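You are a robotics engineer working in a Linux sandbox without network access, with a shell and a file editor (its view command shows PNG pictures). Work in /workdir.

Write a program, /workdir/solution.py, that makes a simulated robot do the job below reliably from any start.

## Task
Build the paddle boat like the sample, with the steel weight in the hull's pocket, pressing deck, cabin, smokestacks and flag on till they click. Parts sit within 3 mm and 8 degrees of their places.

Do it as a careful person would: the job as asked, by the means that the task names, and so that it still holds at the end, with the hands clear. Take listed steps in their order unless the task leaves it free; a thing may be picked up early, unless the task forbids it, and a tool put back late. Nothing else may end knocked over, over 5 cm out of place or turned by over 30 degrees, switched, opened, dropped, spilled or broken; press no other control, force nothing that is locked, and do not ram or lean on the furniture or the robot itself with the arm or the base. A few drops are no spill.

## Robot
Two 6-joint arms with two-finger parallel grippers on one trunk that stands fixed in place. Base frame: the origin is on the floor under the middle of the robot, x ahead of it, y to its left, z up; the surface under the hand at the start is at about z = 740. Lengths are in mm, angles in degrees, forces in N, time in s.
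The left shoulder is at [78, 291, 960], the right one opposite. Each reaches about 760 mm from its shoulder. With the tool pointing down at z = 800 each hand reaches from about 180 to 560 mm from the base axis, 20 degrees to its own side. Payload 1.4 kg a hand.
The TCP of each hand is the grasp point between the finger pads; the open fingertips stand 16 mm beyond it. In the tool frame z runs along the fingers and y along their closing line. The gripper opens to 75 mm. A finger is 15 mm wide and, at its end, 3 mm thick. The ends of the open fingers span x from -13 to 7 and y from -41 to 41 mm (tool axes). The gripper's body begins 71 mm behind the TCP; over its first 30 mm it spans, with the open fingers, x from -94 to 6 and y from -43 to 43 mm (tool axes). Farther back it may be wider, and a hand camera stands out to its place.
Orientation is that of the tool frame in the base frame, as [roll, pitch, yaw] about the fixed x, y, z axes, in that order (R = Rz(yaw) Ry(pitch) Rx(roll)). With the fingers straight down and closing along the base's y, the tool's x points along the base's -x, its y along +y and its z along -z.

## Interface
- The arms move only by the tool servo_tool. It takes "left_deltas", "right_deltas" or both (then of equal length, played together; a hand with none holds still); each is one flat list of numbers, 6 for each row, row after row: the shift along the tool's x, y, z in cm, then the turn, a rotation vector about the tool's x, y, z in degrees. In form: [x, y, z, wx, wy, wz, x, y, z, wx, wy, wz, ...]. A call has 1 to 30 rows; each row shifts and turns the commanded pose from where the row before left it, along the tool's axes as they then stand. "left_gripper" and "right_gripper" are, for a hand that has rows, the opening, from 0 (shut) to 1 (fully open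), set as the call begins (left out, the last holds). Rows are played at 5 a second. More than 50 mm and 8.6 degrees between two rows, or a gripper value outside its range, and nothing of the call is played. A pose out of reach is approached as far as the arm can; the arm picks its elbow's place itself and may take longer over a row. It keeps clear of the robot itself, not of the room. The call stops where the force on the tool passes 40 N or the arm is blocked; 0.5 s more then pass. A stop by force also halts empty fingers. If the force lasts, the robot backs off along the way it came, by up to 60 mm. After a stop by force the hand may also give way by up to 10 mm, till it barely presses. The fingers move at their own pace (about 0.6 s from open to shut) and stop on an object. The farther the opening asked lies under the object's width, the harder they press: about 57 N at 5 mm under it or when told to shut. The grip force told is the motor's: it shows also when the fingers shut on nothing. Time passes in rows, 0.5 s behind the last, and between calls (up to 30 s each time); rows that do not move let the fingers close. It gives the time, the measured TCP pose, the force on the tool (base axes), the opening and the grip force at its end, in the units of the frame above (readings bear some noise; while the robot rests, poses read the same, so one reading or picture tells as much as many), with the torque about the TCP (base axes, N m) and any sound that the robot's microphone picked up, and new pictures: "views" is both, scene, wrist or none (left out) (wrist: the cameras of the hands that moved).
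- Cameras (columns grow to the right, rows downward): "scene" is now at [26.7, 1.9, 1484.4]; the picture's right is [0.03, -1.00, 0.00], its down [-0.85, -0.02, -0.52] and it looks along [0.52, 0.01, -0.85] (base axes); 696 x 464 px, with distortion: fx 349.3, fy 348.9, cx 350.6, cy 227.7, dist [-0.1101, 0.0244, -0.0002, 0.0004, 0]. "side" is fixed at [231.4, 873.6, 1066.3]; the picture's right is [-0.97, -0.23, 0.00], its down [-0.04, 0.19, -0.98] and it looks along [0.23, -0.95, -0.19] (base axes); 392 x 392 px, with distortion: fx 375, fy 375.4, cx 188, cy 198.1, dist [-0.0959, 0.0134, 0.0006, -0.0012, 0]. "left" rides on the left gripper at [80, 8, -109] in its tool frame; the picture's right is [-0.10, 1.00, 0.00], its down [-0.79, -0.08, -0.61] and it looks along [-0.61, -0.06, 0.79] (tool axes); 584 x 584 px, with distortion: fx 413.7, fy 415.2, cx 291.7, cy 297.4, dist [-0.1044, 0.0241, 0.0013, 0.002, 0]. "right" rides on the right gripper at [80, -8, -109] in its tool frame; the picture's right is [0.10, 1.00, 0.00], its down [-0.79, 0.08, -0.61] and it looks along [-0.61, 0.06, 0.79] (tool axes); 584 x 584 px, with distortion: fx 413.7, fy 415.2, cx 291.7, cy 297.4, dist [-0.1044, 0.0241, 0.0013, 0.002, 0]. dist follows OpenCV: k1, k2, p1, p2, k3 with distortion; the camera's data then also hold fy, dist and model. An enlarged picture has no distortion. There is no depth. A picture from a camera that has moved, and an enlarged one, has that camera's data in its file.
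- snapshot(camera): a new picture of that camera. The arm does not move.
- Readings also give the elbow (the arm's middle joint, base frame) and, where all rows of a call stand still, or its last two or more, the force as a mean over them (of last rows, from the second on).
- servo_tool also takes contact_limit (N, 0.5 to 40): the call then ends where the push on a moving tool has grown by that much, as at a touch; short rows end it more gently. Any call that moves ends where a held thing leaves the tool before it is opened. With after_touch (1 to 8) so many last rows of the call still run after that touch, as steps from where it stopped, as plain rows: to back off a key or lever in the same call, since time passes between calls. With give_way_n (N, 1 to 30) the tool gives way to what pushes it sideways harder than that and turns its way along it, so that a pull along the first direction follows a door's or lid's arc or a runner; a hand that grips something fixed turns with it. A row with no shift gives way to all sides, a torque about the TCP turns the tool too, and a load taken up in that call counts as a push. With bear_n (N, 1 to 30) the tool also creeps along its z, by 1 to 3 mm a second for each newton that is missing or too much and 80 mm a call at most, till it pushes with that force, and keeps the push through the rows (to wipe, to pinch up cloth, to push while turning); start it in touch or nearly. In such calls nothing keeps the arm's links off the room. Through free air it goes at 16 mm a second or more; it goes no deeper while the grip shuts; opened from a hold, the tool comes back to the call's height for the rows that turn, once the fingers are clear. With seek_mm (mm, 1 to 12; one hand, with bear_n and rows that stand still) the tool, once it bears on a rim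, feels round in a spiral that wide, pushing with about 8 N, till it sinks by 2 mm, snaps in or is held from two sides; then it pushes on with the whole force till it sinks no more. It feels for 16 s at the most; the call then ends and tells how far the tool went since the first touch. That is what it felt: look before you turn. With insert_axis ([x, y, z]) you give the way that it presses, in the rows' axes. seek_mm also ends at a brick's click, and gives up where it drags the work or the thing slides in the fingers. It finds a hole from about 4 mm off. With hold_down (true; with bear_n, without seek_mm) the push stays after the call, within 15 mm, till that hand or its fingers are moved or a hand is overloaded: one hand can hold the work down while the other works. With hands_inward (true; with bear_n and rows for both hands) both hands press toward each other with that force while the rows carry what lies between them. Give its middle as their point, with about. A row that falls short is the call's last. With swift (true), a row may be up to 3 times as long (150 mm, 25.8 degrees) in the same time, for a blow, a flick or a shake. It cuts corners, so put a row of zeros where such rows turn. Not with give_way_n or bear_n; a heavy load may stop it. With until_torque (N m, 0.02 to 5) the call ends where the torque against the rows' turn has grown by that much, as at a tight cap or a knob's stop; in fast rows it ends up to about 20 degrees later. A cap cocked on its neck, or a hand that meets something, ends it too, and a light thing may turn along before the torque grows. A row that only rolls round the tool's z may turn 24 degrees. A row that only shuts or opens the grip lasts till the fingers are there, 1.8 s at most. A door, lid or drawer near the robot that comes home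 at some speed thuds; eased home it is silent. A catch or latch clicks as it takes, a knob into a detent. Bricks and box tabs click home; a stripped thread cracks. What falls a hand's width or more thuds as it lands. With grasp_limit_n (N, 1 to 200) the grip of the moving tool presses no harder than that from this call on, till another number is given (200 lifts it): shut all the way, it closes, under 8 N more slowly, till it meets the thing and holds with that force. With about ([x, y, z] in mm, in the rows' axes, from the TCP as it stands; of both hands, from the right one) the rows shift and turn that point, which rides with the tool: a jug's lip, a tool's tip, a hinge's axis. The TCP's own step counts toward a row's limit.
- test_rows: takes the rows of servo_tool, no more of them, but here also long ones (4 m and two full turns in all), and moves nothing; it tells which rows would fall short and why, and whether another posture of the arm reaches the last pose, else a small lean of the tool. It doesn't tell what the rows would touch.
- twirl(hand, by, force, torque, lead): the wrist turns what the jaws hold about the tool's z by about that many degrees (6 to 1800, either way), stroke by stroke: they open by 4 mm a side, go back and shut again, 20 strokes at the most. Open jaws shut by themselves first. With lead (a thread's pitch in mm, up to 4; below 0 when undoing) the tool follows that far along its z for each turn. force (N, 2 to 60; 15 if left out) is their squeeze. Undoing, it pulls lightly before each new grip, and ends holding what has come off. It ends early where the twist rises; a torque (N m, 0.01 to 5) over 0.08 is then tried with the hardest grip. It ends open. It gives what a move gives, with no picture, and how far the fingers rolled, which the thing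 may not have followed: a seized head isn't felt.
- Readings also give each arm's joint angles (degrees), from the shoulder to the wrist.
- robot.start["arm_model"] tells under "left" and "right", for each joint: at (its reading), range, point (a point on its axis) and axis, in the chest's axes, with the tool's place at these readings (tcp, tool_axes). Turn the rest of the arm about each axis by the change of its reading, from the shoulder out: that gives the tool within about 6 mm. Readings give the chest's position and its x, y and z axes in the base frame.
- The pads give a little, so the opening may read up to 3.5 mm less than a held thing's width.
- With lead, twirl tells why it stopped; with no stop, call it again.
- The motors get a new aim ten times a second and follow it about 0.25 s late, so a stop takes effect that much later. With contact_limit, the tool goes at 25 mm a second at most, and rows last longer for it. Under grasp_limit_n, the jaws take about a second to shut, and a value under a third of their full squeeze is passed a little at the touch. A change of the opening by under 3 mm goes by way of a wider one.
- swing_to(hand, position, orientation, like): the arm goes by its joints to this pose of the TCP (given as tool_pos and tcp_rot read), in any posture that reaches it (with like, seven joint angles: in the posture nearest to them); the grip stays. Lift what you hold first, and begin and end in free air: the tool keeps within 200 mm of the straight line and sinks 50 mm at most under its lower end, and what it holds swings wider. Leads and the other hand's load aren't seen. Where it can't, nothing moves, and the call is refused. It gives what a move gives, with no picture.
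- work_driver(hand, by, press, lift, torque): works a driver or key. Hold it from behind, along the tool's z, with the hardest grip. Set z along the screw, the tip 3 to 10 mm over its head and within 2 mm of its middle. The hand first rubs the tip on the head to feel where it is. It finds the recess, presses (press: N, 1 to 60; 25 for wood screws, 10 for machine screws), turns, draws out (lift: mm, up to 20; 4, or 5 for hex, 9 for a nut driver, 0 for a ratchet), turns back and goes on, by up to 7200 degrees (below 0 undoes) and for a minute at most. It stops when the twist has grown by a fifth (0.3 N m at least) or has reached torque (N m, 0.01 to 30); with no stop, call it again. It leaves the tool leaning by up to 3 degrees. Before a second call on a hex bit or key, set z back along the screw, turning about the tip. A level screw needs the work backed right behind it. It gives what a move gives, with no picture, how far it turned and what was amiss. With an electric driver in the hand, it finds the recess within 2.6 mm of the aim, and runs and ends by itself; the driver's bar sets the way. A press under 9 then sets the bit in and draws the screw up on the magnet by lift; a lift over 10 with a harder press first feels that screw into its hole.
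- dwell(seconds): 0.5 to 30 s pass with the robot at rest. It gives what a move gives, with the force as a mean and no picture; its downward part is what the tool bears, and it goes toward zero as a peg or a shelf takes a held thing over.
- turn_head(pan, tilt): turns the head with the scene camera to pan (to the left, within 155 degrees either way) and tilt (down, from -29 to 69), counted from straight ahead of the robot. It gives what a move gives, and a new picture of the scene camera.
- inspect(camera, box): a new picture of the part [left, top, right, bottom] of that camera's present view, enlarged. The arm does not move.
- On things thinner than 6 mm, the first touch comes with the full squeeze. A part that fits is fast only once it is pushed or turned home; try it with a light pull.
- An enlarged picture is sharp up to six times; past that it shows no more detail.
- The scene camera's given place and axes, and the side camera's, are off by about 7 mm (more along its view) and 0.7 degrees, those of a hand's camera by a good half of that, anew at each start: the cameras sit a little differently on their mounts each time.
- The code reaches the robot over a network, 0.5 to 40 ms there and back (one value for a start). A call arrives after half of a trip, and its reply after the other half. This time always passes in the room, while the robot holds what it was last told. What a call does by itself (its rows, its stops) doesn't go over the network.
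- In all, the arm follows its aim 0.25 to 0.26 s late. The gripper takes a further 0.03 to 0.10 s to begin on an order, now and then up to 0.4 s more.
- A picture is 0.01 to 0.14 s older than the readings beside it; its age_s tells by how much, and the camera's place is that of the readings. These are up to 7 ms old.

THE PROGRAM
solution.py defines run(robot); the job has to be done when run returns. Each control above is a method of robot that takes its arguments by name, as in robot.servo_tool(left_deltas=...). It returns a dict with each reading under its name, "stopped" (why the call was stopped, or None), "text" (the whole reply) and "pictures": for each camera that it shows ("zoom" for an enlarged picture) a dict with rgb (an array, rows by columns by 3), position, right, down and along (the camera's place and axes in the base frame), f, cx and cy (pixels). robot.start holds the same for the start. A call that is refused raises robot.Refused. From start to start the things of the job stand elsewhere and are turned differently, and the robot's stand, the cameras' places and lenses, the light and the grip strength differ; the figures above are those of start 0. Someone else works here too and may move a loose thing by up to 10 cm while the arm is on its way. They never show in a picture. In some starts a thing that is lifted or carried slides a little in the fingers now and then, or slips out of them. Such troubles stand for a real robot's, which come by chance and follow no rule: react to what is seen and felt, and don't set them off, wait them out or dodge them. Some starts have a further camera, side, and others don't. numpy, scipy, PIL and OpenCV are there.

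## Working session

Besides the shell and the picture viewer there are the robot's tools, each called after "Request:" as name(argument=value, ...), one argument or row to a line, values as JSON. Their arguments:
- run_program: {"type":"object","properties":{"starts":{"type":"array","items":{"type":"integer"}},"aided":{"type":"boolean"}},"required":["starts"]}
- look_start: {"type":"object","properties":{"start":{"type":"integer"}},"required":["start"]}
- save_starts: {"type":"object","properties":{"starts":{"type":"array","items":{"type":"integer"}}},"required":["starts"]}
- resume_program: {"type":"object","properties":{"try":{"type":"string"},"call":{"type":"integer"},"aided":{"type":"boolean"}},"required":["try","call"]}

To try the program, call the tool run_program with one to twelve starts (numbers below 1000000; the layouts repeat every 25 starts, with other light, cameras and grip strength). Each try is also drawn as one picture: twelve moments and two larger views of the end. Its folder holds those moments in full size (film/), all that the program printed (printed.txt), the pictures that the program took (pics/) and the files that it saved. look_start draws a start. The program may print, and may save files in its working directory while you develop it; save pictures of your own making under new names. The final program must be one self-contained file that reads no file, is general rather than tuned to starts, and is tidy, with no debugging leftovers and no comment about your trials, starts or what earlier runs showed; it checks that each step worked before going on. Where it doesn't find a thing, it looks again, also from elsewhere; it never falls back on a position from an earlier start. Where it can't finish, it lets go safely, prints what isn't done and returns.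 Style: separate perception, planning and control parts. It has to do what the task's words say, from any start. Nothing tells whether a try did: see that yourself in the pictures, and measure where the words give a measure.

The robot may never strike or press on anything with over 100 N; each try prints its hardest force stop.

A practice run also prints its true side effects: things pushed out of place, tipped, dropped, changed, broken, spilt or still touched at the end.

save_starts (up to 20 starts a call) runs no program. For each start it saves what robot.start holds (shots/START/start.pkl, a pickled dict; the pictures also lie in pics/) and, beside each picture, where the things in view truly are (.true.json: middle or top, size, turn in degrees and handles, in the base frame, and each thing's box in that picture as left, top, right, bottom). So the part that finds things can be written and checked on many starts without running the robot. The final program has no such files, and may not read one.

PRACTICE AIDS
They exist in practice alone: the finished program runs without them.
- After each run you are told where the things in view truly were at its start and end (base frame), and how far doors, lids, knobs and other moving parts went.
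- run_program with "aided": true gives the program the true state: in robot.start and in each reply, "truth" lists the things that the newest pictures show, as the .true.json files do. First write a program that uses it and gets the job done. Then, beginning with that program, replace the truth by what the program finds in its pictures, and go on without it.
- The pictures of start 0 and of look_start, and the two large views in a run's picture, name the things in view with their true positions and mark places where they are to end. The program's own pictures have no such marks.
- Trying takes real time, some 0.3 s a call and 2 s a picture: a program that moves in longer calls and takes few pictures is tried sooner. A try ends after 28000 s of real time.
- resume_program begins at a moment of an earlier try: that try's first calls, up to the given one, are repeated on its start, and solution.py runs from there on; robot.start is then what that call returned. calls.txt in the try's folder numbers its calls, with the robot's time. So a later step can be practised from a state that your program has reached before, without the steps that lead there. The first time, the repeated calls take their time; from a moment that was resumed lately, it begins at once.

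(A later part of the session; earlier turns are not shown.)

```bash
cd /workdir && cat dev/shapes.py dev/fit.py
```

```text
import numpy as np
from scipy.spatial import ConvexHull
from geom import *

COLOURS = ("blue", "yellow", "red", "orange", "green", "black", "navy", "white", "steel", "wood", "grey")
BLUE, YELLOW, RED, ORANGE, GREEN, BLACK, NAVY, WHITE, STEEL, WOOD, GREY = range(len(COLOURS))


class Shape:
    """A thing as convex solids, which hide what lies behind them, and as points on its edges."""

    def __init__(self, spacing=2.0):
        self.spacing = spacing
        self.solids, self._edges = [], []

    def solid(self, corners, colour):
        corners = np.asarray(corners, float)
        hull = ConvexHull(corners)
        planes = hull.equations[np.unique(hull.equations.round(4), axis=0, return_index=True)[1]]
        corners = corners[hull.vertices]
        centre = (corners.min(0) + corners.max(0)) / 2
        self.solids.append((planes, corners, colour, centre, np.linalg.norm(corners - centre, axis=1).max()))

    def edge(self, a, b, normal_a, normal_b, colour, mark=False, count=None):
        """An edge between two faces; a mark is one that shows even where they lie flush."""
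        a, b = np.asarray(a, float), np.asarray(b, float)
        length = np.linalg.norm(b - a)
        count = count or max(1, round(length / self.spacing))
        for t in (np.arange(count) + 0.5) / count:
            self._edges.append(np.r_[a + t * (b - a), (b - a) / length, unit(normal_a), unit(normal_b),
                                     colour, mark, length / count])

    def rim(self, outline, z, colour, up=1.0, outward=1.0):
        """The edges of a level, counter-clockwise outline between a level face and upright walls."""
        for a, b in zip(outline, np.roll(outline, -1, 0)):
            self.edge([*a, z], [*b, z], [0, 0, up], outward * np.array([b[1] - a[1], a[0] - b[0], 0]), colour)

    def corners(self, outline, low, high, colour):
        for a, b, c in zip(np.roll(outline, 1, 0), outline, np.roll(outline, -1, 0)):
            self.edge([*b, low], [*b, high], [b[1] - a[1], a[0] - b[0], 0], [c[1] - b[1], b[0] - c[0], 0], colour)

    def slab(self, outline, low, high, colour):
        self.solid([[*p, z] for p in outline for z in (low, high)], colour)

    def prism(self, outline, low, high, colour, rooted=False):
        """An upright convex prism; a rooted one grows out of a face below it."""
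        self.slab(outline, low, high, colour)
        self.rim(outline, high, colour)
        self.rim(outline, low, colour, up=1.0 if rooted else -1.0)
        self.corners(outline, low, high, colour)

    def lathe(self, profile, colour, place=np.eye(4), rooted=False, hollow=False, sides=24):
        """A round body from its convex (radius, height) profile, bottom to top, or round the section of a ring."""
        profile = np.asarray(profile, float)
        R = place[:3, :3]
        angles = np.arange(sides + 1) * 2 * np.pi / sides
        swell = 2 / (1 + np.cos(np.pi / sides))

        def at(p, a, k=1.0):
            return apply(place, [k * p[0] * np.cos(a), k * p[0] * np.sin(a), p[1]])

        def facing(n, a):
            return R @ [n[0] * np.cos(a), n[0] * np.sin(a), n[1]]

        steps = np.diff(np.vstack([profile, profile[:1]]) if hollow else profile, axis=0)
        normals = list(unit(np.c_[steps[:, 1], -steps[:, 0]]))
        around = normals[-1:] + normals if hollow else [(0, 1.0 if rooted else -1.0)] + normals + [(0, 1.0)]
        half = np.pi / sides
        for i, p in enumerate(profile):
            for a in angles[:-1]:
                k = 1 / np.cos(half)
                self.edge(at(p, a - half, k), at(p, a + half, k), facing(around[i], a), facing(around[i + 1], a), colour, count=1)
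                if i < len(steps) and abs(normals[i][0]) > 0.1:
                    self.edge(at(p, a, swell), at(p + steps[i], a, swell), facing(normals[i], a - half),
                              facing(normals[i], a + half), colour)
        if hollow:
            for i in range(0, sides, 2):
                self.solid([at(p, a) for p in profile for a in angles[i:i + 3]], colour)
        else:
            self.solid([at(p, a) for p in profile for a in angles[:-1]], colour)

    def polyhedron(self, corners, colour):
        """A convex body with all its sharp edges."""
        corners = np.asarray(corners, float)
        self.solid(corners, colour)
        hull = ConvexHull(corners)
        for i, others in enumerate(hull.neighbors):
            for j in others[others > i]:
                na, nb = hull.equations[i, :3], hull.equations[j, :3]
                if na @ nb < 0.9999:
                    a, b = corners[np.intersect1d(hull.simplices[i], hull.simplices[j])]
                    self.edge(a, b, na, nb, colour)

    def disc(self, place, radius, colour):
        """A round spot of colour on a face."""
        ring = [apply(place, [radius * np.cos(a), radius * np.sin(a), 0]) for a in np.arange(13) * np.pi / 6]
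        for a, b in zip(ring, ring[1:]):
            self.edge(a, b, place[:3, 2], place[:3, 2], colour, mark=True, count=1)
        self.solid([p + h * place[:3, 2] for p in ring[:-1] for h in (-0.2, 0.05)], colour)

    def done(self):
        E = np.array(self._edges).reshape(-1, 15)
        self.points, self.tangents, self.normal_a, self.normal_b = E[:, :3], E[:, 3:6], E[:, 6:9], E[:, 9:12]
        self.colours, self.lengths = E[:, 12].astype(int), E[:, 14]
        self.sharp = (E[:, 13] > 0) | ((self.normal_a * self.normal_b).sum(1) < 0.8)
        self.vertices = np.vstack([s[1] for s in self.solids])
        self.centre = (self.vertices.min(0) + self.vertices.max(0)) / 2
        self.radius = np.linalg.norm(self.vertices - self.centre, axis=1).max()
        self.centres, self.radii = np.array([s[3] for s in self.solids]), np.array([s[4] for s in self.solids])
        return self

    def cast(self, origin, rays):
        """How far each unit ray goes till it meets the shape, and the colour that it meets."""
        depth, colour = np.full(len(rays), np.inf), np.full(len(rays), -1)
        towards = self.centres - origin
        near = (towards ** 2).sum(1) - (rays @ towards.T) ** 2 < self.radii ** 2
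        for k in np.flatnonzero(near.any(0)):
            planes, index = self.solids[k][0], np.flatnonzero(near[:, k])
            slope = rays[index] @ planes[:, :3].T
            t = -(planes[:, :3] @ origin + planes[:, 3]) / np.where(np.abs(slope) < 1e-9, 1e-9, slope)
            enter, leave = np.where(slope < 0, t, -np.inf).max(1), np.where(slope < 0, np.inf, t).min(1)
            hit = (enter < leave) & (enter > 0) & (enter < depth[index])
            depth[index[hit]], colour[index[hit]] = enter[hit], self.solids[k][2]
        return depth, colour

    def distance(self, points):
        """A lower bound of the points' distance from the shape, negative inside it."""
        return np.min([(points @ s[0][:, :3].T + s[0][:, 3]).max(-1) for s in self.solids], axis=0)


def rectangle(x0, x1, y0, y1):
    return np.array([[x0, y0], [x1, y0], [x1, y1], [x0, y1]], float)


def inset(outline, by):
    """A counter-clockwise outline moved inward."""
    steps = np.roll(outline, -1, 0) - outline
    after = unit(np.c_[-steps[:, 1], steps[:, 0]])
    before = np.roll(after, 1, 0)
    return outline + by * (before + after) / (1 + (before * after).sum(1))[:, None]


def peg(radius, low, high, bevel):
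    return [(radius, low), (radius, high - bevel[1]), (radius - bevel[0], high)]
import numpy as np
import cv2
from geom import *
from shapes import *


class Pose:
    """A frame to be estimated, with its prior: a standard deviation for each of its own six axes, or a covariance."""

    def __init__(self, M, spread=None):
        self.M, self.prior = M.copy(), M.copy()
        spread = np.asarray(spread, float) if spread is not None else None
        self.information = None if spread is None else np.diag(spread ** -2.0) if spread.ndim == 1 else np.linalg.inv(spread)
        self.covariance = None


def compose(chain):
    M = np.eye(4)
    for link in chain:
        M = M @ (link.M if isinstance(link, Pose) else link)
    return M


class Picture:
    """An image with its pinhole model and the chain of frames that places its camera."""

    def __init__(self, data, chain=None, white=(1.0, 1.0, 1.0)):
        self.f, self.centre = float(data["f"]), np.array([data["cx"], data["cy"]], float) - PIXEL_ORIGIN
        rgb = np.ascontiguousarray(data["rgb"])
        if "dist" in data:
            seen = np.array([[self.f, 0, self.centre[0]], [0, data["fy"], self.centre[1]], [0, 0, 1]])
            ideal = np.array([[self.f, 0, self.centre[0]], [0, self.f, self.centre[1]], [0, 0, 1]])
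            rgb = cv2.undistort(rgb, seen, np.asarray(data["dist"], float), None, ideal)
        self.rgb = rgb
        self.size = np.array(rgb.shape[1::-1])
        self.image = cv2.GaussianBlur(rgb.astype(np.float32) / np.float32(white), (0, 0), 0.7)
        self.reported = frame(np.array([data["right"], data["down"], data["along"]]).T, data["position"])
        u, _, vt = np.linalg.svd(self.reported[:3, :3])
        self.reported[:3, :3] = u @ vt
        self.chain = chain if chain is not None else [self.reported]

    @property
    def camera(self):
        return compose(self.chain)

    def pixels(self, local):
        return local[..., :2] / np.maximum(local[..., 2:], 1.0) * self.f + self.centre

    def project(self, points):
        return self.pixels(apply(inverse(self.camera), points))

    def rays(self, pixels):
        flat = (np.asarray(pixels, float) - self.centre) / self.f
        return unit(np.concatenate([flat, np.ones_like(flat[..., :1])], -1))

    def inside(self, pixels, margin=0.0):
        return ((pixels >= margin) & (pixels <= self.size - 1 - margin)).all(-1)

    def sample(self, pixels):
        pixels = pixels.astype(np.float32)
        return cv2.remap(self.image, pixels[..., 0], pixels[..., 1], cv2.INTER_LINEAR, borderMode=cv2.BORDER_REPLICATE)


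PIXEL_ORIGIN = 0.5


def ramp(x, low, high):
    return np.clip((x - low) / (high - low), 0.0, 1.0)


def likeness(rgb, colour):
    """How well white-balanced pixels match a colour, from 0 to 1."""
    r, g, b = rgb[..., 0] + 4, rgb[..., 1] + 4, rgb[..., 2] + 4
    if colour in (BLUE, NAVY):
        return ramp((b - r) / (b + r), 0.08, 0.22)
    if colour == YELLOW:
        return ramp((g - b) / (g + b), 0.12, 0.3) * ramp(g / r, 0.68, 0.76) * ramp(r / g, 0.85, 0.95)
    if colour == RED:
        return ramp((r - g) / (r + g), 0.2, 0.36) * ramp((g - b) / (r - b + 1e-3), 0.3, 0.2)
    if colour == ORANGE:
        return ramp((r - b) / (r + b), 0.38, 0.52) * ramp((g - b) / (r - b + 1e-3), 0.15, 0.25) * ramp(g / r, 0.8, 0.72)
    if colour == GREEN:
        return ramp((g - r) / (g + r), 0.07, 0.2) * ramp(g / b, 1.0, 1.15)
    top, low = np.maximum(np.maximum(r, g), b), np.minimum(np.minimum(r, g), b)
    if colour in (BLACK, GREY):
        return ramp(top, 135.0, 85.0) * ramp(top - low, 45.0, 25.0)
    return ramp((top - low) / (top + low), 0.24, 0.12)


class Body:
    """A shape at the end of a chain of frames. One that is not matched only hides others."""

    def __init__(self, shape, chain, matched=True):
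        self.shape, self.chain, self.matched = shape, chain, matched

    @property
    def place(self):
        return compose(self.chain)


def cast(picture, bodies, pixels):
    """Depth, colour and index of the nearest body behind each pixel."""
    rays, camera = picture.rays(pixels), picture.camera
    depth, colour, owner = np.full(len(rays), np.inf), np.full(len(rays), -1), np.full(len(rays), -1)
    for k, body in enumerate(bodies):
        M = inverse(body.place) @ camera
        d, c = body.shape.cast(M[:3, 3], rays @ M[:3, :3].T)
        nearer = d < depth
        depth[nearer], colour[nearer], owner[nearer] = d[nearer], c[nearer], k
    return depth, colour, owner


class Edges:
    """The edge points of a body that a picture should show, and the steps of colour found across them."""

    def __init__(self, picture, body, bodies, limit=400):
        self.picture, self.body = picture, body
        shape, M = body.shape, inverse(picture.camera) @ body.place
        eye = inverse(M)[:3, 3]
        view = unit(eye - shape.points)
        facing_a, facing_b = (shape.normal_a * view).sum(1), (shape.normal_b * view).sum(1)
        outline = facing_a * facing_b < 0
        local = apply(M, shape.points)
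        pixels = picture.pixels(local)
        along = picture.pixels(local + 0.5 * shape.tangents @ M[:3, :3].T) - pixels
        span = 2 * np.linalg.norm(along, axis=1)
        keep = outline | (shape.sharp & (np.minimum(facing_a, facing_b) > 0.08))
        keep &= picture.inside(pixels, 4) & (local[:, 2] > 10) & (span * local[:, 2] / picture.f > 0.25)
        index = np.flatnonzero(keep)
        self.expected = len(index)
        thinning = max(1.0, len(index) / (1.6 * limit))
        index = index[(np.arange(int(len(index) / thinning)) * thinning).astype(int)]
        normals = unit(np.c_[along[index, 1], -along[index, 0]])
        sides = np.concatenate([pixels[index] + k * 1.5 * normals for k in (-1, 1)])
        depth, colour, owner = (a.reshape(2, -1) for a in cast(picture, bodies, sides))
        distance = np.linalg.norm(local[index], axis=1)
        slack = 1.0 + 4.0 * distance / picture.f
        own = owner == bodies.index(body)
        hidden = (depth < distance - slack).all(0) | ((depth < distance - slack) & ~own).any(0) | ~own.any(0)
        lifted = shape.points[index] + 0.4 * unit(shape.normal_a[index] + shape.normal_b[index])
        hidden |= shape.cast(eye, unit(lifted - eye))[0] < np.linalg.norm(lifted - eye, axis=1) - 0.3
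        shown = ~hidden
        self.index, self.normals, self.sides = index[shown], normals[shown], colour[:, shown]
        self.outline = outline[self.index] | (self.sides[0] != self.sides[1])
        self.points, self.origins = shape.points[self.index], pixels[self.index]
        self.lengths = (span * shape.lengths)[self.index] * thinning

    def search(self, reach):
        """Rates every pixel within reach across each edge point as the place of that edge."""
        stride = max(1.0, reach / 14.0)
        half = int(np.ceil(reach / stride)) + 3
        steps = np.arange(-half, half + 1) * stride
        line = self.origins[:, None] + steps[None, :, None] * self.normals[:, None]
        aside = np.clip(self.lengths / 3, 1.0, 3.0)[:, None, None] * (self.normals[:, ::-1] * [1, -1])[:, None]
        rgb = sum(self.picture.sample(line + k * aside) for k in (-1, 0, 1)) / 3
        change = rgb[:, 2:] - rgb[:, :-2]
        bright = change.mean(2)
        step = np.sqrt(bright ** 2 + 0.5 * ((change - bright[..., None]) ** 2).mean(2))
        belief = np.ones_like(step)
        for side, sign in ((0, 1.0), (1, -1.0)):
            differs = self.sides[side] != self.sides[1 - side]
            for colour in np.unique(self.sides[side]):
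                rows = self.sides[side] == colour
                if colour < 0:
                    continue
                like = np.pad(likeness(rgb[rows], colour), ((0, 0), (2, 2)), mode="edge")
                near, far = (like[:, :-6], like[:, 6:]) if side == 0 else (like[:, 6:], like[:, :-6])
                fits = 0.1 + 0.9 * near
                if colour < WHITE or colour == GREY:
                    fits = fits * np.where(differs[rows, None], 1.0 - 0.85 * far, 1.0)
                elif colour == WHITE:
                    fits = fits * np.where((self.sides[1 - side][rows, None] < 0) & (sign * bright[rows] > 0), 0.5, 1.0)
                belief[rows] *= fits
        left, middle, right = step[:, :-2], step[:, 1:-1], step[:, 2:]
        peak = (middle >= left) & (middle > right) & self.picture.inside(line[:, 2:-2], 1)
        fine = np.clip(0.5 * (left - right) / np.minimum(left - 2 * middle + right, -1e-6), -0.5, 0.5)
        self.offsets = steps[2:-2] + fine * stride
        strength = middle ** 2 / (middle ** 2 + 8.0 ** 2) * (0.4 + 0.6 * middle / (step.max(1, keepdims=True) + 1e-6))
        self.ratings = np.where(peak, strength * belief[:, 1:-1], 0.0)

    def residuals(self, sigma):
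        """For each point: how far the best step lies across it, and its weight."""
        now = self.picture.project(apply(self.body.place, self.points))
        miss = self.offsets - ((now - self.origins) * self.normals).sum(1)[:, None]
        weight = self.ratings / (1 + (miss / sigma) ** 2) ** 2
        best = np.arange(len(miss)), weight.argmax(1)
        return miss[best], weight[best] * np.where(self.outline, 1.0, 0.5)

    def jacobians(self):
        """How each point moves across its edge with each free frame of the two chains."""
        camera = self.picture.camera
        world = apply(self.body.place, self.points)
        local = apply(inverse(camera), world)
        pull = np.c_[self.normals, -(self.normals * local[:, :2]).sum(1) / local[:, 2]] * (self.picture.f / local[:, 2:])
        pull = pull @ camera[:3, :3].T
        for chain, sign in ((self.body.chain, 1.0), (self.picture.chain, -1.0)):
            for k, link in enumerate(chain):
                if isinstance(link, Pose) and link.information is not None:
                    M = compose(chain[:k + 1])
                    yield link, sign * np.c_[pull @ M[:3, :3], np.radians(np.cross(world - M[:3, 3], pull)) @ M[:3, :3]]

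    def support(self, sigma=1.5):
        """The share of the outline, by length, that the picture bears out."""
        if not self.outline.any():
            return 0.0
        return float(np.average(ramp(self.residuals(sigma)[1], 0.05, 0.4)[self.outline], weights=self.lengths[self.outline]))


EDGE_NOISE = 1.5


def align(pictures, bodies, reaches=(12.0, 4.0), limit=400):
    """Moves the free frames till the bodies' edges lie on those in the pictures; returns the matches."""
    free = []
    for chain in [p.chain for p in pictures] + [b.chain for b in bodies]:
        free += [link for link in chain if isinstance(link, Pose) and link.information is not None and link not in free]
    matches, normal = [], None
    for reach in reaches:
        matches = [Edges(picture, body, bodies, limit) for picture in pictures for body in bodies if body.matched]
        matches = [m for m in matches if len(m.index) > 3]
        for match in matches:
            match.search(reach)
        for sigma in np.geomspace(reach * 0.8, max(1.0, reach * 0.2), 7):
            normal, pull = np.zeros((6 * len(free),) * 2), np.zeros(6 * len(free))
            for k, link in enumerate(free):
                own = slice(6 * k, 6 * k + 6)
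                normal[own, own] = link.information
                pull[own] = link.information @ untwist(inverse(link.M) @ link.prior)
            for match in matches:
                miss, weight = match.residuals(sigma)
                weight = weight * np.minimum(match.lengths / 6.0, 1.0) / max(EDGE_NOISE, 0.6 * sigma) ** 2
                J = np.zeros((len(miss), len(pull)))
                for link, block in match.jacobians():
                    J[:, 6 * free.index(link):6 * free.index(link) + 6] += block
                normal += J.T @ (J * weight[:, None])
                pull += J.T @ (weight * miss)
            for link, step in zip(free, np.linalg.solve(normal, pull).reshape(-1, 6)):
                link.M = link.M @ twist(step)
    covariance = np.linalg.inv(normal)
    for k, link in enumerate(free):
        link.covariance = covariance[6 * k:6 * k + 6, 6 * k:6 * k + 6]
    return matches
```

```bash
cd /workdir && cat dev/pm.py dev/explore.py dev/tools0.py dev/truth.py; cat solution.py
```

```text
"parametric models for measuring"
from shapes import *
def outline(p):
    h=np.array([(-77,p['y0']),(p['x1'],29),(p['x2'],29),(p['x3'],p['y3']),(p['x4'],p['y4']),(77,p['y5'])],float)
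    return np.vstack([h*[1,-1],h[::-1]])
OUT=dict(y0=21,x1=-69,x2=23,x3=51,y3=21,x4=71,y4=8,y5=2)
def hull(p):
    s=Shape(3);o=outline(p);i=inset(o,p['wall']);H=p['H'];nx,nw,nc,nz,ncz=p['nx'],p['nw'],p['nc'],p['nz'],p['ncz']
    s.slab(o,0,p['floor'],BLUE);s.rim(o,0,BLUE,up=-1);s.corners(o,0,H,BLUE);s.rim(i,p['floor'],BLUE,outward=-1)
    for k in range(len(o)):
        a,b,c,d=o[k],o[(k+1)%len(o)],i[(k+1)%len(o)],i[k];n=np.array([b[1]-a[1],a[0]-b[0],0])
        if abs(a[1])==29 and abs(b[1])==29:
            for q,r,sg in ((a,d,np.sign(a[0]-nx)),(b,c,np.sign(b[0]-nx))):
                pr=[(nx+sg*nc,H),(nx+sg*nw,ncz),(nx+sg*nw,nz),(nx,nz)]
                s.solid([[*e,z] for e in(q,r) for z in(0,H)]+[[x,e[1],z] for e in(q,r) for x,z in pr[:2]+[(nx+sg*nw,0)]],BLUE)
                for e,nn in((q,n),(r,-n)):
                    ch=[(e[0],H)]+pr
                    for (x0,z0),(x1,z1) in zip(ch,ch[1:]): s.edge([x0,e[1],z0],[x1,e[1],z1],[sg*(z1-z0)*1.0,0,sg*(x0-x1)],nn,BLUE)
            s.slab(rectangle(nx-nw,nx+nw,*sorted([a[1],d[1]])),0,nz,BLUE)
        else:
            s.slab([a,b,c,d],0,H,BLUE);s.edge([*a,H],[*b,H],[0,0,1],n,BLUE);s.edge([*d,H],[*c,H],[0,0,1],-n,BLUE)
    px,pl,pw,pt,ph,pa=(p[k] for k in('px','pl','pw','pt','ph','pa'))
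    for sg in(-1,1):
        u=np.array([(pl+pt,-pw-pt),(pl+pt,pw+pt),(pa,pw+pt),(pa,pw),(pl,pw),(pl,-pw),(pa,-pw),(pa,-pw-pt)])*sg+[px,0]
        s.rim(u,ph,BLUE)
        for r in (rectangle(pl,pl+pt,-pw-pt,pw+pt),rectangle(pa,pl,pw,pw+pt),rectangle(pa,pl,-pw-pt,-pw)): s.slab(r*sg+[px,0],0,ph,BLUE)
    for r in (rectangle(-84,-77.5,-15,15),rectangle(77.5,84,-12,12),*[rectangle(x-8.5,x+8.5,*y) for x in(-52,15) for y in((29.5,36),(-36,-29.5))]): s.slab(r,0,8,WOOD)
    return s.done()
HULL=dict(OUT,wall=3,H=28,floor=3,nx=-19,nw=4,nc=7,nz=18,ncz=25,px=-19,pl=21,pw=10,pt=2.5,ph=7,pa=12)
def deck(p):
    s=Shape(3);o=outline(dict(OUT,**p));t=p['t']
    s.prism(o,0,t,WHITE); s.prism(inset(o,p['lin']),-p['lip'],0,WHITE)
    s.prism(rectangle(p['bx']-p['bl'],p['bx']+p['bl'],-p['bw'],p['bw']),t,p['bh'],WHITE,rooted=True)
    s.lathe(peg(p['rr'],t,p['rh'],(p['rb'],p['rbz'])),WHITE,shift(p['rx']),rooted=True,sides=16)
    s.lathe(peg(p['fr'],t,p['fh'],(p['fb'],p['fbz'])),WHITE,shift(p['fx']),rooted=True,sides=16)
    return s.done()
DECK=dict(t=3,lin=3.5,lip=4,bx=-8,bl=22,bw=14,bh=13,rr=3.5,rh=20,rb=1.5,rbz=2,rx=-60,fr=2.8,fh=9,fb=1,fbz=1.5,fx=45)
def cabin(p):
    s=Shape(2.5);L,W=p['L'],p['W']
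    s.prism(rectangle(-L,L,-W,W),0,p['h'],YELLOW);s.prism(rectangle(-28,28,-p['rw'],p['rw']),p['h'],p['H'],YELLOW)
    for x in(-1,1):
        s.lathe(peg(p['pr'],p['H'],p['ph'],(p['pb'],p['pbz'])),YELLOW,shift(x*p['px']),rooted=True,sides=12)
        for k in(-1,0,1): s.disc(shift(k*p['wx'],x*(W+p['wo']),p['wz'])@turn(0,-90*x),p['wr'],NAVY)
        for k in(-1,1): s.disc(shift(x*(L+p['wo']),k*p['wy'],p['wz'])@turn(1,90*x),p['wr'],NAVY)
    return s.done()
CABIN=dict(L=26,W=18,h=22,H=24,rw=20,pr=3.6,ph=32,pb=1.2,pbz=2,px=15,wx=14,wy=8,wz=14,wr=4.5,wo=.4)
def stack(p):
    s=Shape(2);s.lathe([(p['r'],0),(p['r'],p['h'])],RED,sides=32);s.lathe([(p['R'],p['h']),(p['R'],p['H']-p['b']),(p['R']-p['b'],p['H'])],BLACK,sides=32);return s.done()
STACK=dict(r=9,h=22,R=9.5,H=27,b=.6)
def ring(p):
    s=Shape(2);R,r,H,b,c=p['R'],p['r'],p['H'],p['b'],p['c']
    s.lathe([(R-b,0),(R,p['bz']),(R,H-p['bz']),(R-b,H),(r+c,H),(r,H-p['cz']),(r,p['cz']),(r+c,0)],ORANGE,hollow=True,sides=32);return s.done()
RING=dict(R=14,r=5.5,H=10,b=2,bz=1.5,c=2,cz=2)
def flag(p):
    s=Shape(2);s.lathe(peg(p['r'],0,p['h'],(p['b'],p['b'])),WHITE);s.lathe(peg(p['pr'],p['h'],p['H'],(.8,1)),WHITE,rooted=True,sides=16)
    s.polyhedron([[x,y,z] for y in(-p['t'],p['t']) for x,z in((1.5,p['z0']),(1.5,p['z1']),(p['x2'],p['z2']))],GREEN);return s.done()
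FLAG=dict(r=8,h=15,b=1,pr=2,H=47,t=.7,z0=31,z1=45,x2=22,z2=40)
def weight(p):
    s=Shape(2);s.prism(rectangle(-p['L'],p['L'],-p['W'],p['W']),0,p['H'],STEEL);return s.done()
WEIGHT=dict(L=20,W=9,H=11)
def axle(p):
    s=Shape(2.5);s.lathe([(p['r'],-p['a']),(p['r'],p['a'])],STEEL,turn(0,-90),sides=16)
    for sg in(-90,90):
        s.lathe([(p['R'],p['a']),(p['R'],p['a']+p['t'])],RED,turn(0,sg),sides=32);s.lathe([(p['R'],p['b']-p['t']),(p['R'],p['b'])],RED,turn(0,sg),sides=32)
        s.solid(apply(turn(0,sg),[[15*np.cos(a),15*np.sin(a),z] for a in np.arange(8)*np.pi/4 for z in(p['a'],p['b'])]),RED)
    return s.done()
AXLE=dict(r=3,a=32,b=46,R=18,t=2)
FZ=[None,10,2,-8,-20,-35,-50,-60]
FING={'zt':16}
for i,(xf,xb,yi,yo) in enumerate([(7,0,-.5,2.5),(7,-5,-.5,3.5),(7,-11,-.2,5),(7,-19,0,8),(7,-30,.5,14),(7,-46,1,21),(7,-68,2,26),(7,-90,2.5,27)]):
    FING.update({f'xf{i}':xf,f'xb{i}':xb,f'yi{i}':yi,f'yo{i}':yo})
def finger(p,sg=1):
    s=Shape(2);S=[]
    for i,z in enumerate(FZ):
        z=p['zt'] if z is None else z
        S.append(np.array([[p[f'xf{i}'],sg*p[f'yi{i}'],z],[p[f'xf{i}'],sg*p[f'yo{i}'],z],[p[f'xb{i}'],sg*p[f'yo{i}'],z],[p[f'xb{i}'],sg*p[f'yi{i}'],z]]))
    for n,(a,b) in enumerate(zip(S,S[1:])):
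        s.solid(np.vstack([a,b]),GREY);c=(a.mean(0)+b.mean(0))/2
        N=[]
        for k in range(4):
            v=unit(np.cross(a[(k+1)%4]-b[k],b[(k+1)%4]-a[k]));N.append(v*np.sign(v@((a[k]+a[(k+1)%4]+b[k]+b[(k+1)%4])/4-c)))
        for k in range(4):
            s.edge(a[k],b[k],N[k-1],N[k],GREY,count=6)
            if n==0:s.edge(a[k],a[(k+1)%4],N[k],[0,0,1],GREY,count=3)
    return s.done()
import pickle
from kin import *
def read_pose(r,h):
    a=r[h+'_tcp_rot']; return frame(None,r[h+'_tool_pos'])@turn(2,a[2])@turn(1,a[1])@turn(0,a[0])
def read_q(r,h): return np.array(r[h+'_joint angles'])[[0,1,3,4,5,6]]
class X:
    def __init__(s,robot):
        s.robot=robot; s.r=robot.start; s.cmd={h:read_pose(s.r,h) for h in HANDS}; s.log=[('start',{},robot.start)]
    def call(s,name,**k):
        r=getattr(s.robot,name)(**k); s.log.append((name,k,r))
        if 'left_tool_pos' in r: s.r=r
        extra=[l for l in r['text'].split('\n') if not any(l.startswith(p) for p in('left_','right_','time_s','chest','head pan','left joints','right joints'))]
        if extra and name!='inspect': print('   >>',r.get('stopped'),extra)
        return r
    def path(s,h,poses,grip=None,still=1,**k):
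        while poses:
            part,poses=poses[:28],poses[28:]
            rows=[];c=s.cmd[h]
            for P in part:
                v=untwist(inverse(c)@P); rows+=list(v[:3]/10)+list(v[3:]); c=P
            if not poses: rows+=[0]*6*still
            a={h+'_deltas':[float(x) for x in rows]}
            if grip is not None:a[h+'_gripper']=grip/75
            r=s.call('servo_tool',**a,**k); s.cmd[h]=c
            if r['stopped'] or 'out of reach' in r['text']: s.cmd[h]=read_pose(r,h); break
        return r
    def line(s,h,P,step=40,**k):
        d,a=gap(s.cmd[h],P);n=int(max(1,np.ceil(d/step),np.ceil(a/8)))
        return s.path(h,[blend(s.cmd[h],P,(i+1)/n) for i in range(n)],**k)
    def joint(s,h,P,**k):
        q0=solve_arm(h,s.cmd[h]);q1=solve_arm(h,P)
        assert joint_margin(q1)>0,q1
        n=1
        while True:
            ps=[s.cmd[h]]+[forward(h,q0+(q1-q0)*(i+1)/n) for i in range(n)]
            g=np.array([gap(a,b) for a,b in zip(ps,ps[1:])]).max(0)
            if g[0]<45 and g[1]<8.2:break
            n+=1
        return s.path(h,ps[1:],**k)
    def err(s,h): return (read_pose(s.r,h)[:3,3]-s.cmd[h][:3,3]).round(1),np.degrees(logrot(read_pose(s.r,h)[:3,:3]@s.cmd[h][:3,:3].T)).round(1)
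    def zoom(s,cam,p,rad):
        if cam in HANDS:
            c=s.robot.start['pictures'][cam]; C=read_pose(s.r,cam)@inverse(read_pose(s.robot.start,cam))@camframe(c) if 0 else read_pose(s.r,cam)@s.mount(cam)
        else: c=s.scene if cam=='scene' else s.robot.start['pictures'][cam]; C=camframe(c)
        v=apply(inverse(C),p);n=v[:2]/v[2];r2=n@n;n=n*(1+c['dist'][0]*r2+c['dist'][1]*r2*r2)
        u=n*c['f']+[c['cx'],c['cy']];H,W=c['rgb'].shape[:2];R=max(rad*c['f']/v[2],W/12)
        R=min(R,W/2);Ry=R*H/W;u=np.clip(u,[R,Ry],[W-R,H-Ry])
        return s.call('inspect',camera=cam,box=[int(u[0]-R),int(u[1]-Ry),int(u[0]+R),int(u[1]+Ry)])
    def mount(s,h): return inverse(read_pose(s.log[0][2],h))@camframe(s.log[0][2]['pictures'][h])
    def save(s): pickle.dump(s.log,open('log.pkl','wb'))
def camframe(c): return frame(np.array([c['right'],c['down'],c['along']]).T,c['position'])
def tool(p,yaw=0,tilt=0,side=0): return frame(None,p)@turn(2,yaw)@turn(1,-tilt)@turn(0,side)@TOOL_DOWN
import sys;sys.path.insert(0,'/workdir/dev')
from explore import *
np.set_printoptions(precision=2,suppress=True,linewidth=200)
def zooms(path):
    log=pickle.load(open(path,'rb')); out=[];last=log[0][2]
    for n,k,r in log:
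        if n=='inspect': out.append(dict(cam=k['camera'],pic=r['pictures']['zoom'],r=last))
        elif 'left_tool_pos' in r: last=r
    return out
def rect(pic,C,O,box,k=6):
    "O: frame of plane; box x0,x1,y0,y1"
    xs=np.arange(box[0],box[1],1/k);ys=np.arange(box[3],box[2],-1/k)
    X,Y=np.meshgrid(xs,ys);v=apply(inverse(C)@O,np.stack([X,Y,0*X],-1))
    u=(v[...,:2]/v[...,2:]*pic['f']+[pic['cx'],pic['cy']]).astype(np.float32)
    im=cv2.remap(np.ascontiguousarray(pic['rgb'][...,::-1]),u[...,0],u[...,1],cv2.INTER_CUBIC)
    for x in range(int(np.ceil(box[0]/10))*10,int(box[1]),10):
        c=int((x-box[0])*k);im[::4,c]=(255,0,255);cv2.putText(im,str(x),(c+2,12),0,.4,(0,0,255))
    for y in range(int(np.ceil(box[2]/10))*10,int(box[3]),10):
        c=min(int((box[3]-y)*k),im.shape[0]-1);im[c,::4]=(255,0,255);cv2.putText(im,str(y),(2,c-2),0,.4,(0,0,255))
    return im
from fit import *
import pm
def draw(pic,matches,k=1,rot=False):
    im=cv2.resize(np.ascontiguousarray(pic.rgb[...,::-1]),None,fx=k,fy=k,interpolation=cv2.INTER_CUBIC)
    for m in matches:
        if m.picture is not pic: continue
        u=pic.project(apply(m.body.place,m.points)); w=m.residuals(1.5)[1] if hasattr(m,'ratings') else np.ones(len(u))
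        for p,ww in zip(u,w): cv2.circle(im,tuple(np.round(((p+.5)*k-.5)*16).astype(int)),int(14),(0,200,0) if ww>.12 else (255,0,255),-1,cv2.LINE_AA,4)
    return im[::-1,::-1] if rot else im
def sheet(ims,n,S,path='/workdir/v/a.png'):
    out=[]
    for im in ims:
        k=S/max(im.shape[:2]);im=cv2.resize(np.ascontiguousarray(im),None,fx=k,fy=k,interpolation=cv2.INTER_AREA if k<1 else cv2.INTER_CUBIC);c=np.zeros((S,S,3),np.uint8);c[:im.shape[0],:im.shape[1]]=im[:S,:S];out.append(c)
    while len(out)%n: out.append(0*out[0])
    cv2.imwrite(path,np.vstack([np.hstack(out[i:i+n]) for i in range(0,len(out),n)]))
def white_of(rgb):
    x=rgb.reshape(-1,3).astype(float);s=(x.max(1)-x.min(1))/(x.max(1)+x.min(1)+1);x=x[(s<.14)&(x.mean(1)>120)&(x.max(1)<250)];w=np.median(x/x.mean(1,keepdims=True),0);return w
def shapefit(make,P,pics,poses,fixed=(),iters=6,others=None,reach=5,sig=1.5,psd=1.5):
    P=dict(P);P0=dict(P);keys=[k for k in P if k not in fixed]
    for it in range(iters):
        sh=make(P);D=[]
        for k in keys:
            for e in(.02,-.02,.003,-.003):
                s2=make(dict(P,**{k:P[k]+e}))
                if len(s2.points)==len(sh.points):break
            D.append((s2.points-sh.points)/e if len(s2.points)==len(sh.points) else 0*sh.points)
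        D=np.array(D);n=len(keys)+6*len(pics);A=np.zeros((n,n));g=np.zeros(n);ms=[]
        for i,(p,E) in enumerate(zip(pics,poses)):
            b=Body(sh,[E]);m=align([p],[b]+(others[i] if others else []),(reach,),limit=2000)[0];ms.append(m)
            miss,w=m.residuals(sig);w=w*np.minimum(m.lengths/6,1)/1.5**2
            Jp=[bl for l,bl in m.jacobians()][0];J=np.zeros((len(miss),n));J[:,len(keys)+6*i:len(keys)+6*i+6]=Jp
            J[:,:len(keys)]=np.einsum('knj,nj->nk',D[:,m.index],Jp[:,:3]);A+=J.T@(J*w[:,None]);g+=J.T@(w*miss)
            A[len(keys)+6*i:len(keys)+6*i+6,len(keys)+6*i:len(keys)+6*i+6]+=E.information
        A[:len(keys),:len(keys)]+=np.eye(len(keys))/psd**2;g[:len(keys)]+=np.array([P0[k]-P[k] for k in keys])/psd**2
        x=np.linalg.solve(A,g);sd=np.sqrt(np.diag(np.linalg.inv(A)))
        for k,d in zip(keys,x):P[k]+=d
        for i,E in enumerate(poses):E.M=E.M@twist(x[len(keys)+6*i:len(keys)+6*i+6])
    print(make.__name__,' '.join('%s=%.2f(%.2f)'%(k,P[k],s) for k,s in zip(keys,sd)),'sup',np.array([m.support() for m in ms]))
    return P,ms
import json,glob,numpy as np
from geom import *
HULLS={1:(525,-94),3:(475,-94),5:(475,-44),19:(575,56),22:(625,106)}
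def things(s):
    T={}
    for f in glob.glob(f'/workdir/shots/{s}/pics/*.true.json'):
        for t in json.load(open(f))['things']: T[(t['name'],tuple(t['centre']))]=t
    return list(T.values())
def hull(s):
    s%=25
    for t in things(s):
        if t['name']=='blue hull': return frame(None,np.array(t['centre'])-[0,0,14])@turn(2,t['yaw'])
    for t in things(s):
        if t['name']=='sample boat': return frame(None,np.array(t['centre'])+[-70,249,-41])@turn(2,-90)
        if t['name']=='yellow hopper': return frame(None,np.array(t['centre'])+[35,-442,-21])@turn(2,-90)
def this_start():
    import os,re
    return int(re.search(r'start(\d+)',os.getcwd()).group(1))
import sys;sys.path.insert(0,'/workdir/dev')
from explore import *
np.set_printoptions(precision=2,suppress=True,linewidth=200)
def run(robot):
    x=X(robot); x.scene=robot.start['pictures']['scene']
    park={h:forward(h,[0,-20,110,80,90,0]) for h in HANDS}
    for h in HANDS: x.joint(h,park[h])
    r=x.call('turn_head',pan=0,tilt=55); x.scene=r['pictures']['scene']
    import truth; H=truth.hull(truth.this_start()); c=H[:3,3]+[0,0,14]
    x.zoom('scene',c,100)
    rng=np.random.default_rng(1)
    for h in HANDS:
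        Ps=[]
        while len(Ps)<22:
            P=frame(None,c+rng.uniform([-170,-130,100],[40,130,190]))@turn(2,rng.uniform(-60,60))@turn(1,-rng.uniform(-5,45))@turn(0,rng.uniform(-25,25))@turn(2,rng.uniform(-80,80))@TOOL_DOWN
            q=solve_arm(h,P)
            if joint_margin(q)<5: continue
            L=arm_links(h,q)
            if apply(inverse(H)@L[3],[105,0,-74])[1]>135: continue
            v=apply(inverse(P@x.mount(h)),c); u=v[:2]/v[2]
            if v[2]<0 or abs(u[0])>.33 or not -.5<u[1]<-.18: continue
            if (P@x.mount(h))[2,3]<880: continue
            Ps.append(P)
        while Ps:
            q0=solve_arm(h,x.cmd[h]);i=int(np.argmin([np.abs(solve_arm(h,P)-q0).max() for P in Ps]));P=Ps.pop(i)
            x.joint(h,P); x.zoom(h,c,115)
        x.joint(h,park[h])
    x.scene=x.call('turn_head',pan=0,tilt=62)['pictures']['scene']
    R=tool([330,-130,960],60,30)
    x.joint('right',R)
    for yaw,g in((0,75),(0,0),(-90,0),(-90,40),(80,40),(-140,20)):
        P=tool([370,20,900],yaw)
        if joint_margin(solve_arm('left',P))<2: continue
        x.joint('left',P,grip=g,still=4,views='wrist'); x.zoom('right',apply(P,[-20,0,-45]),110); x.zoom('left',apply(P,[0,0,-10]),60)
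    x.save()
```

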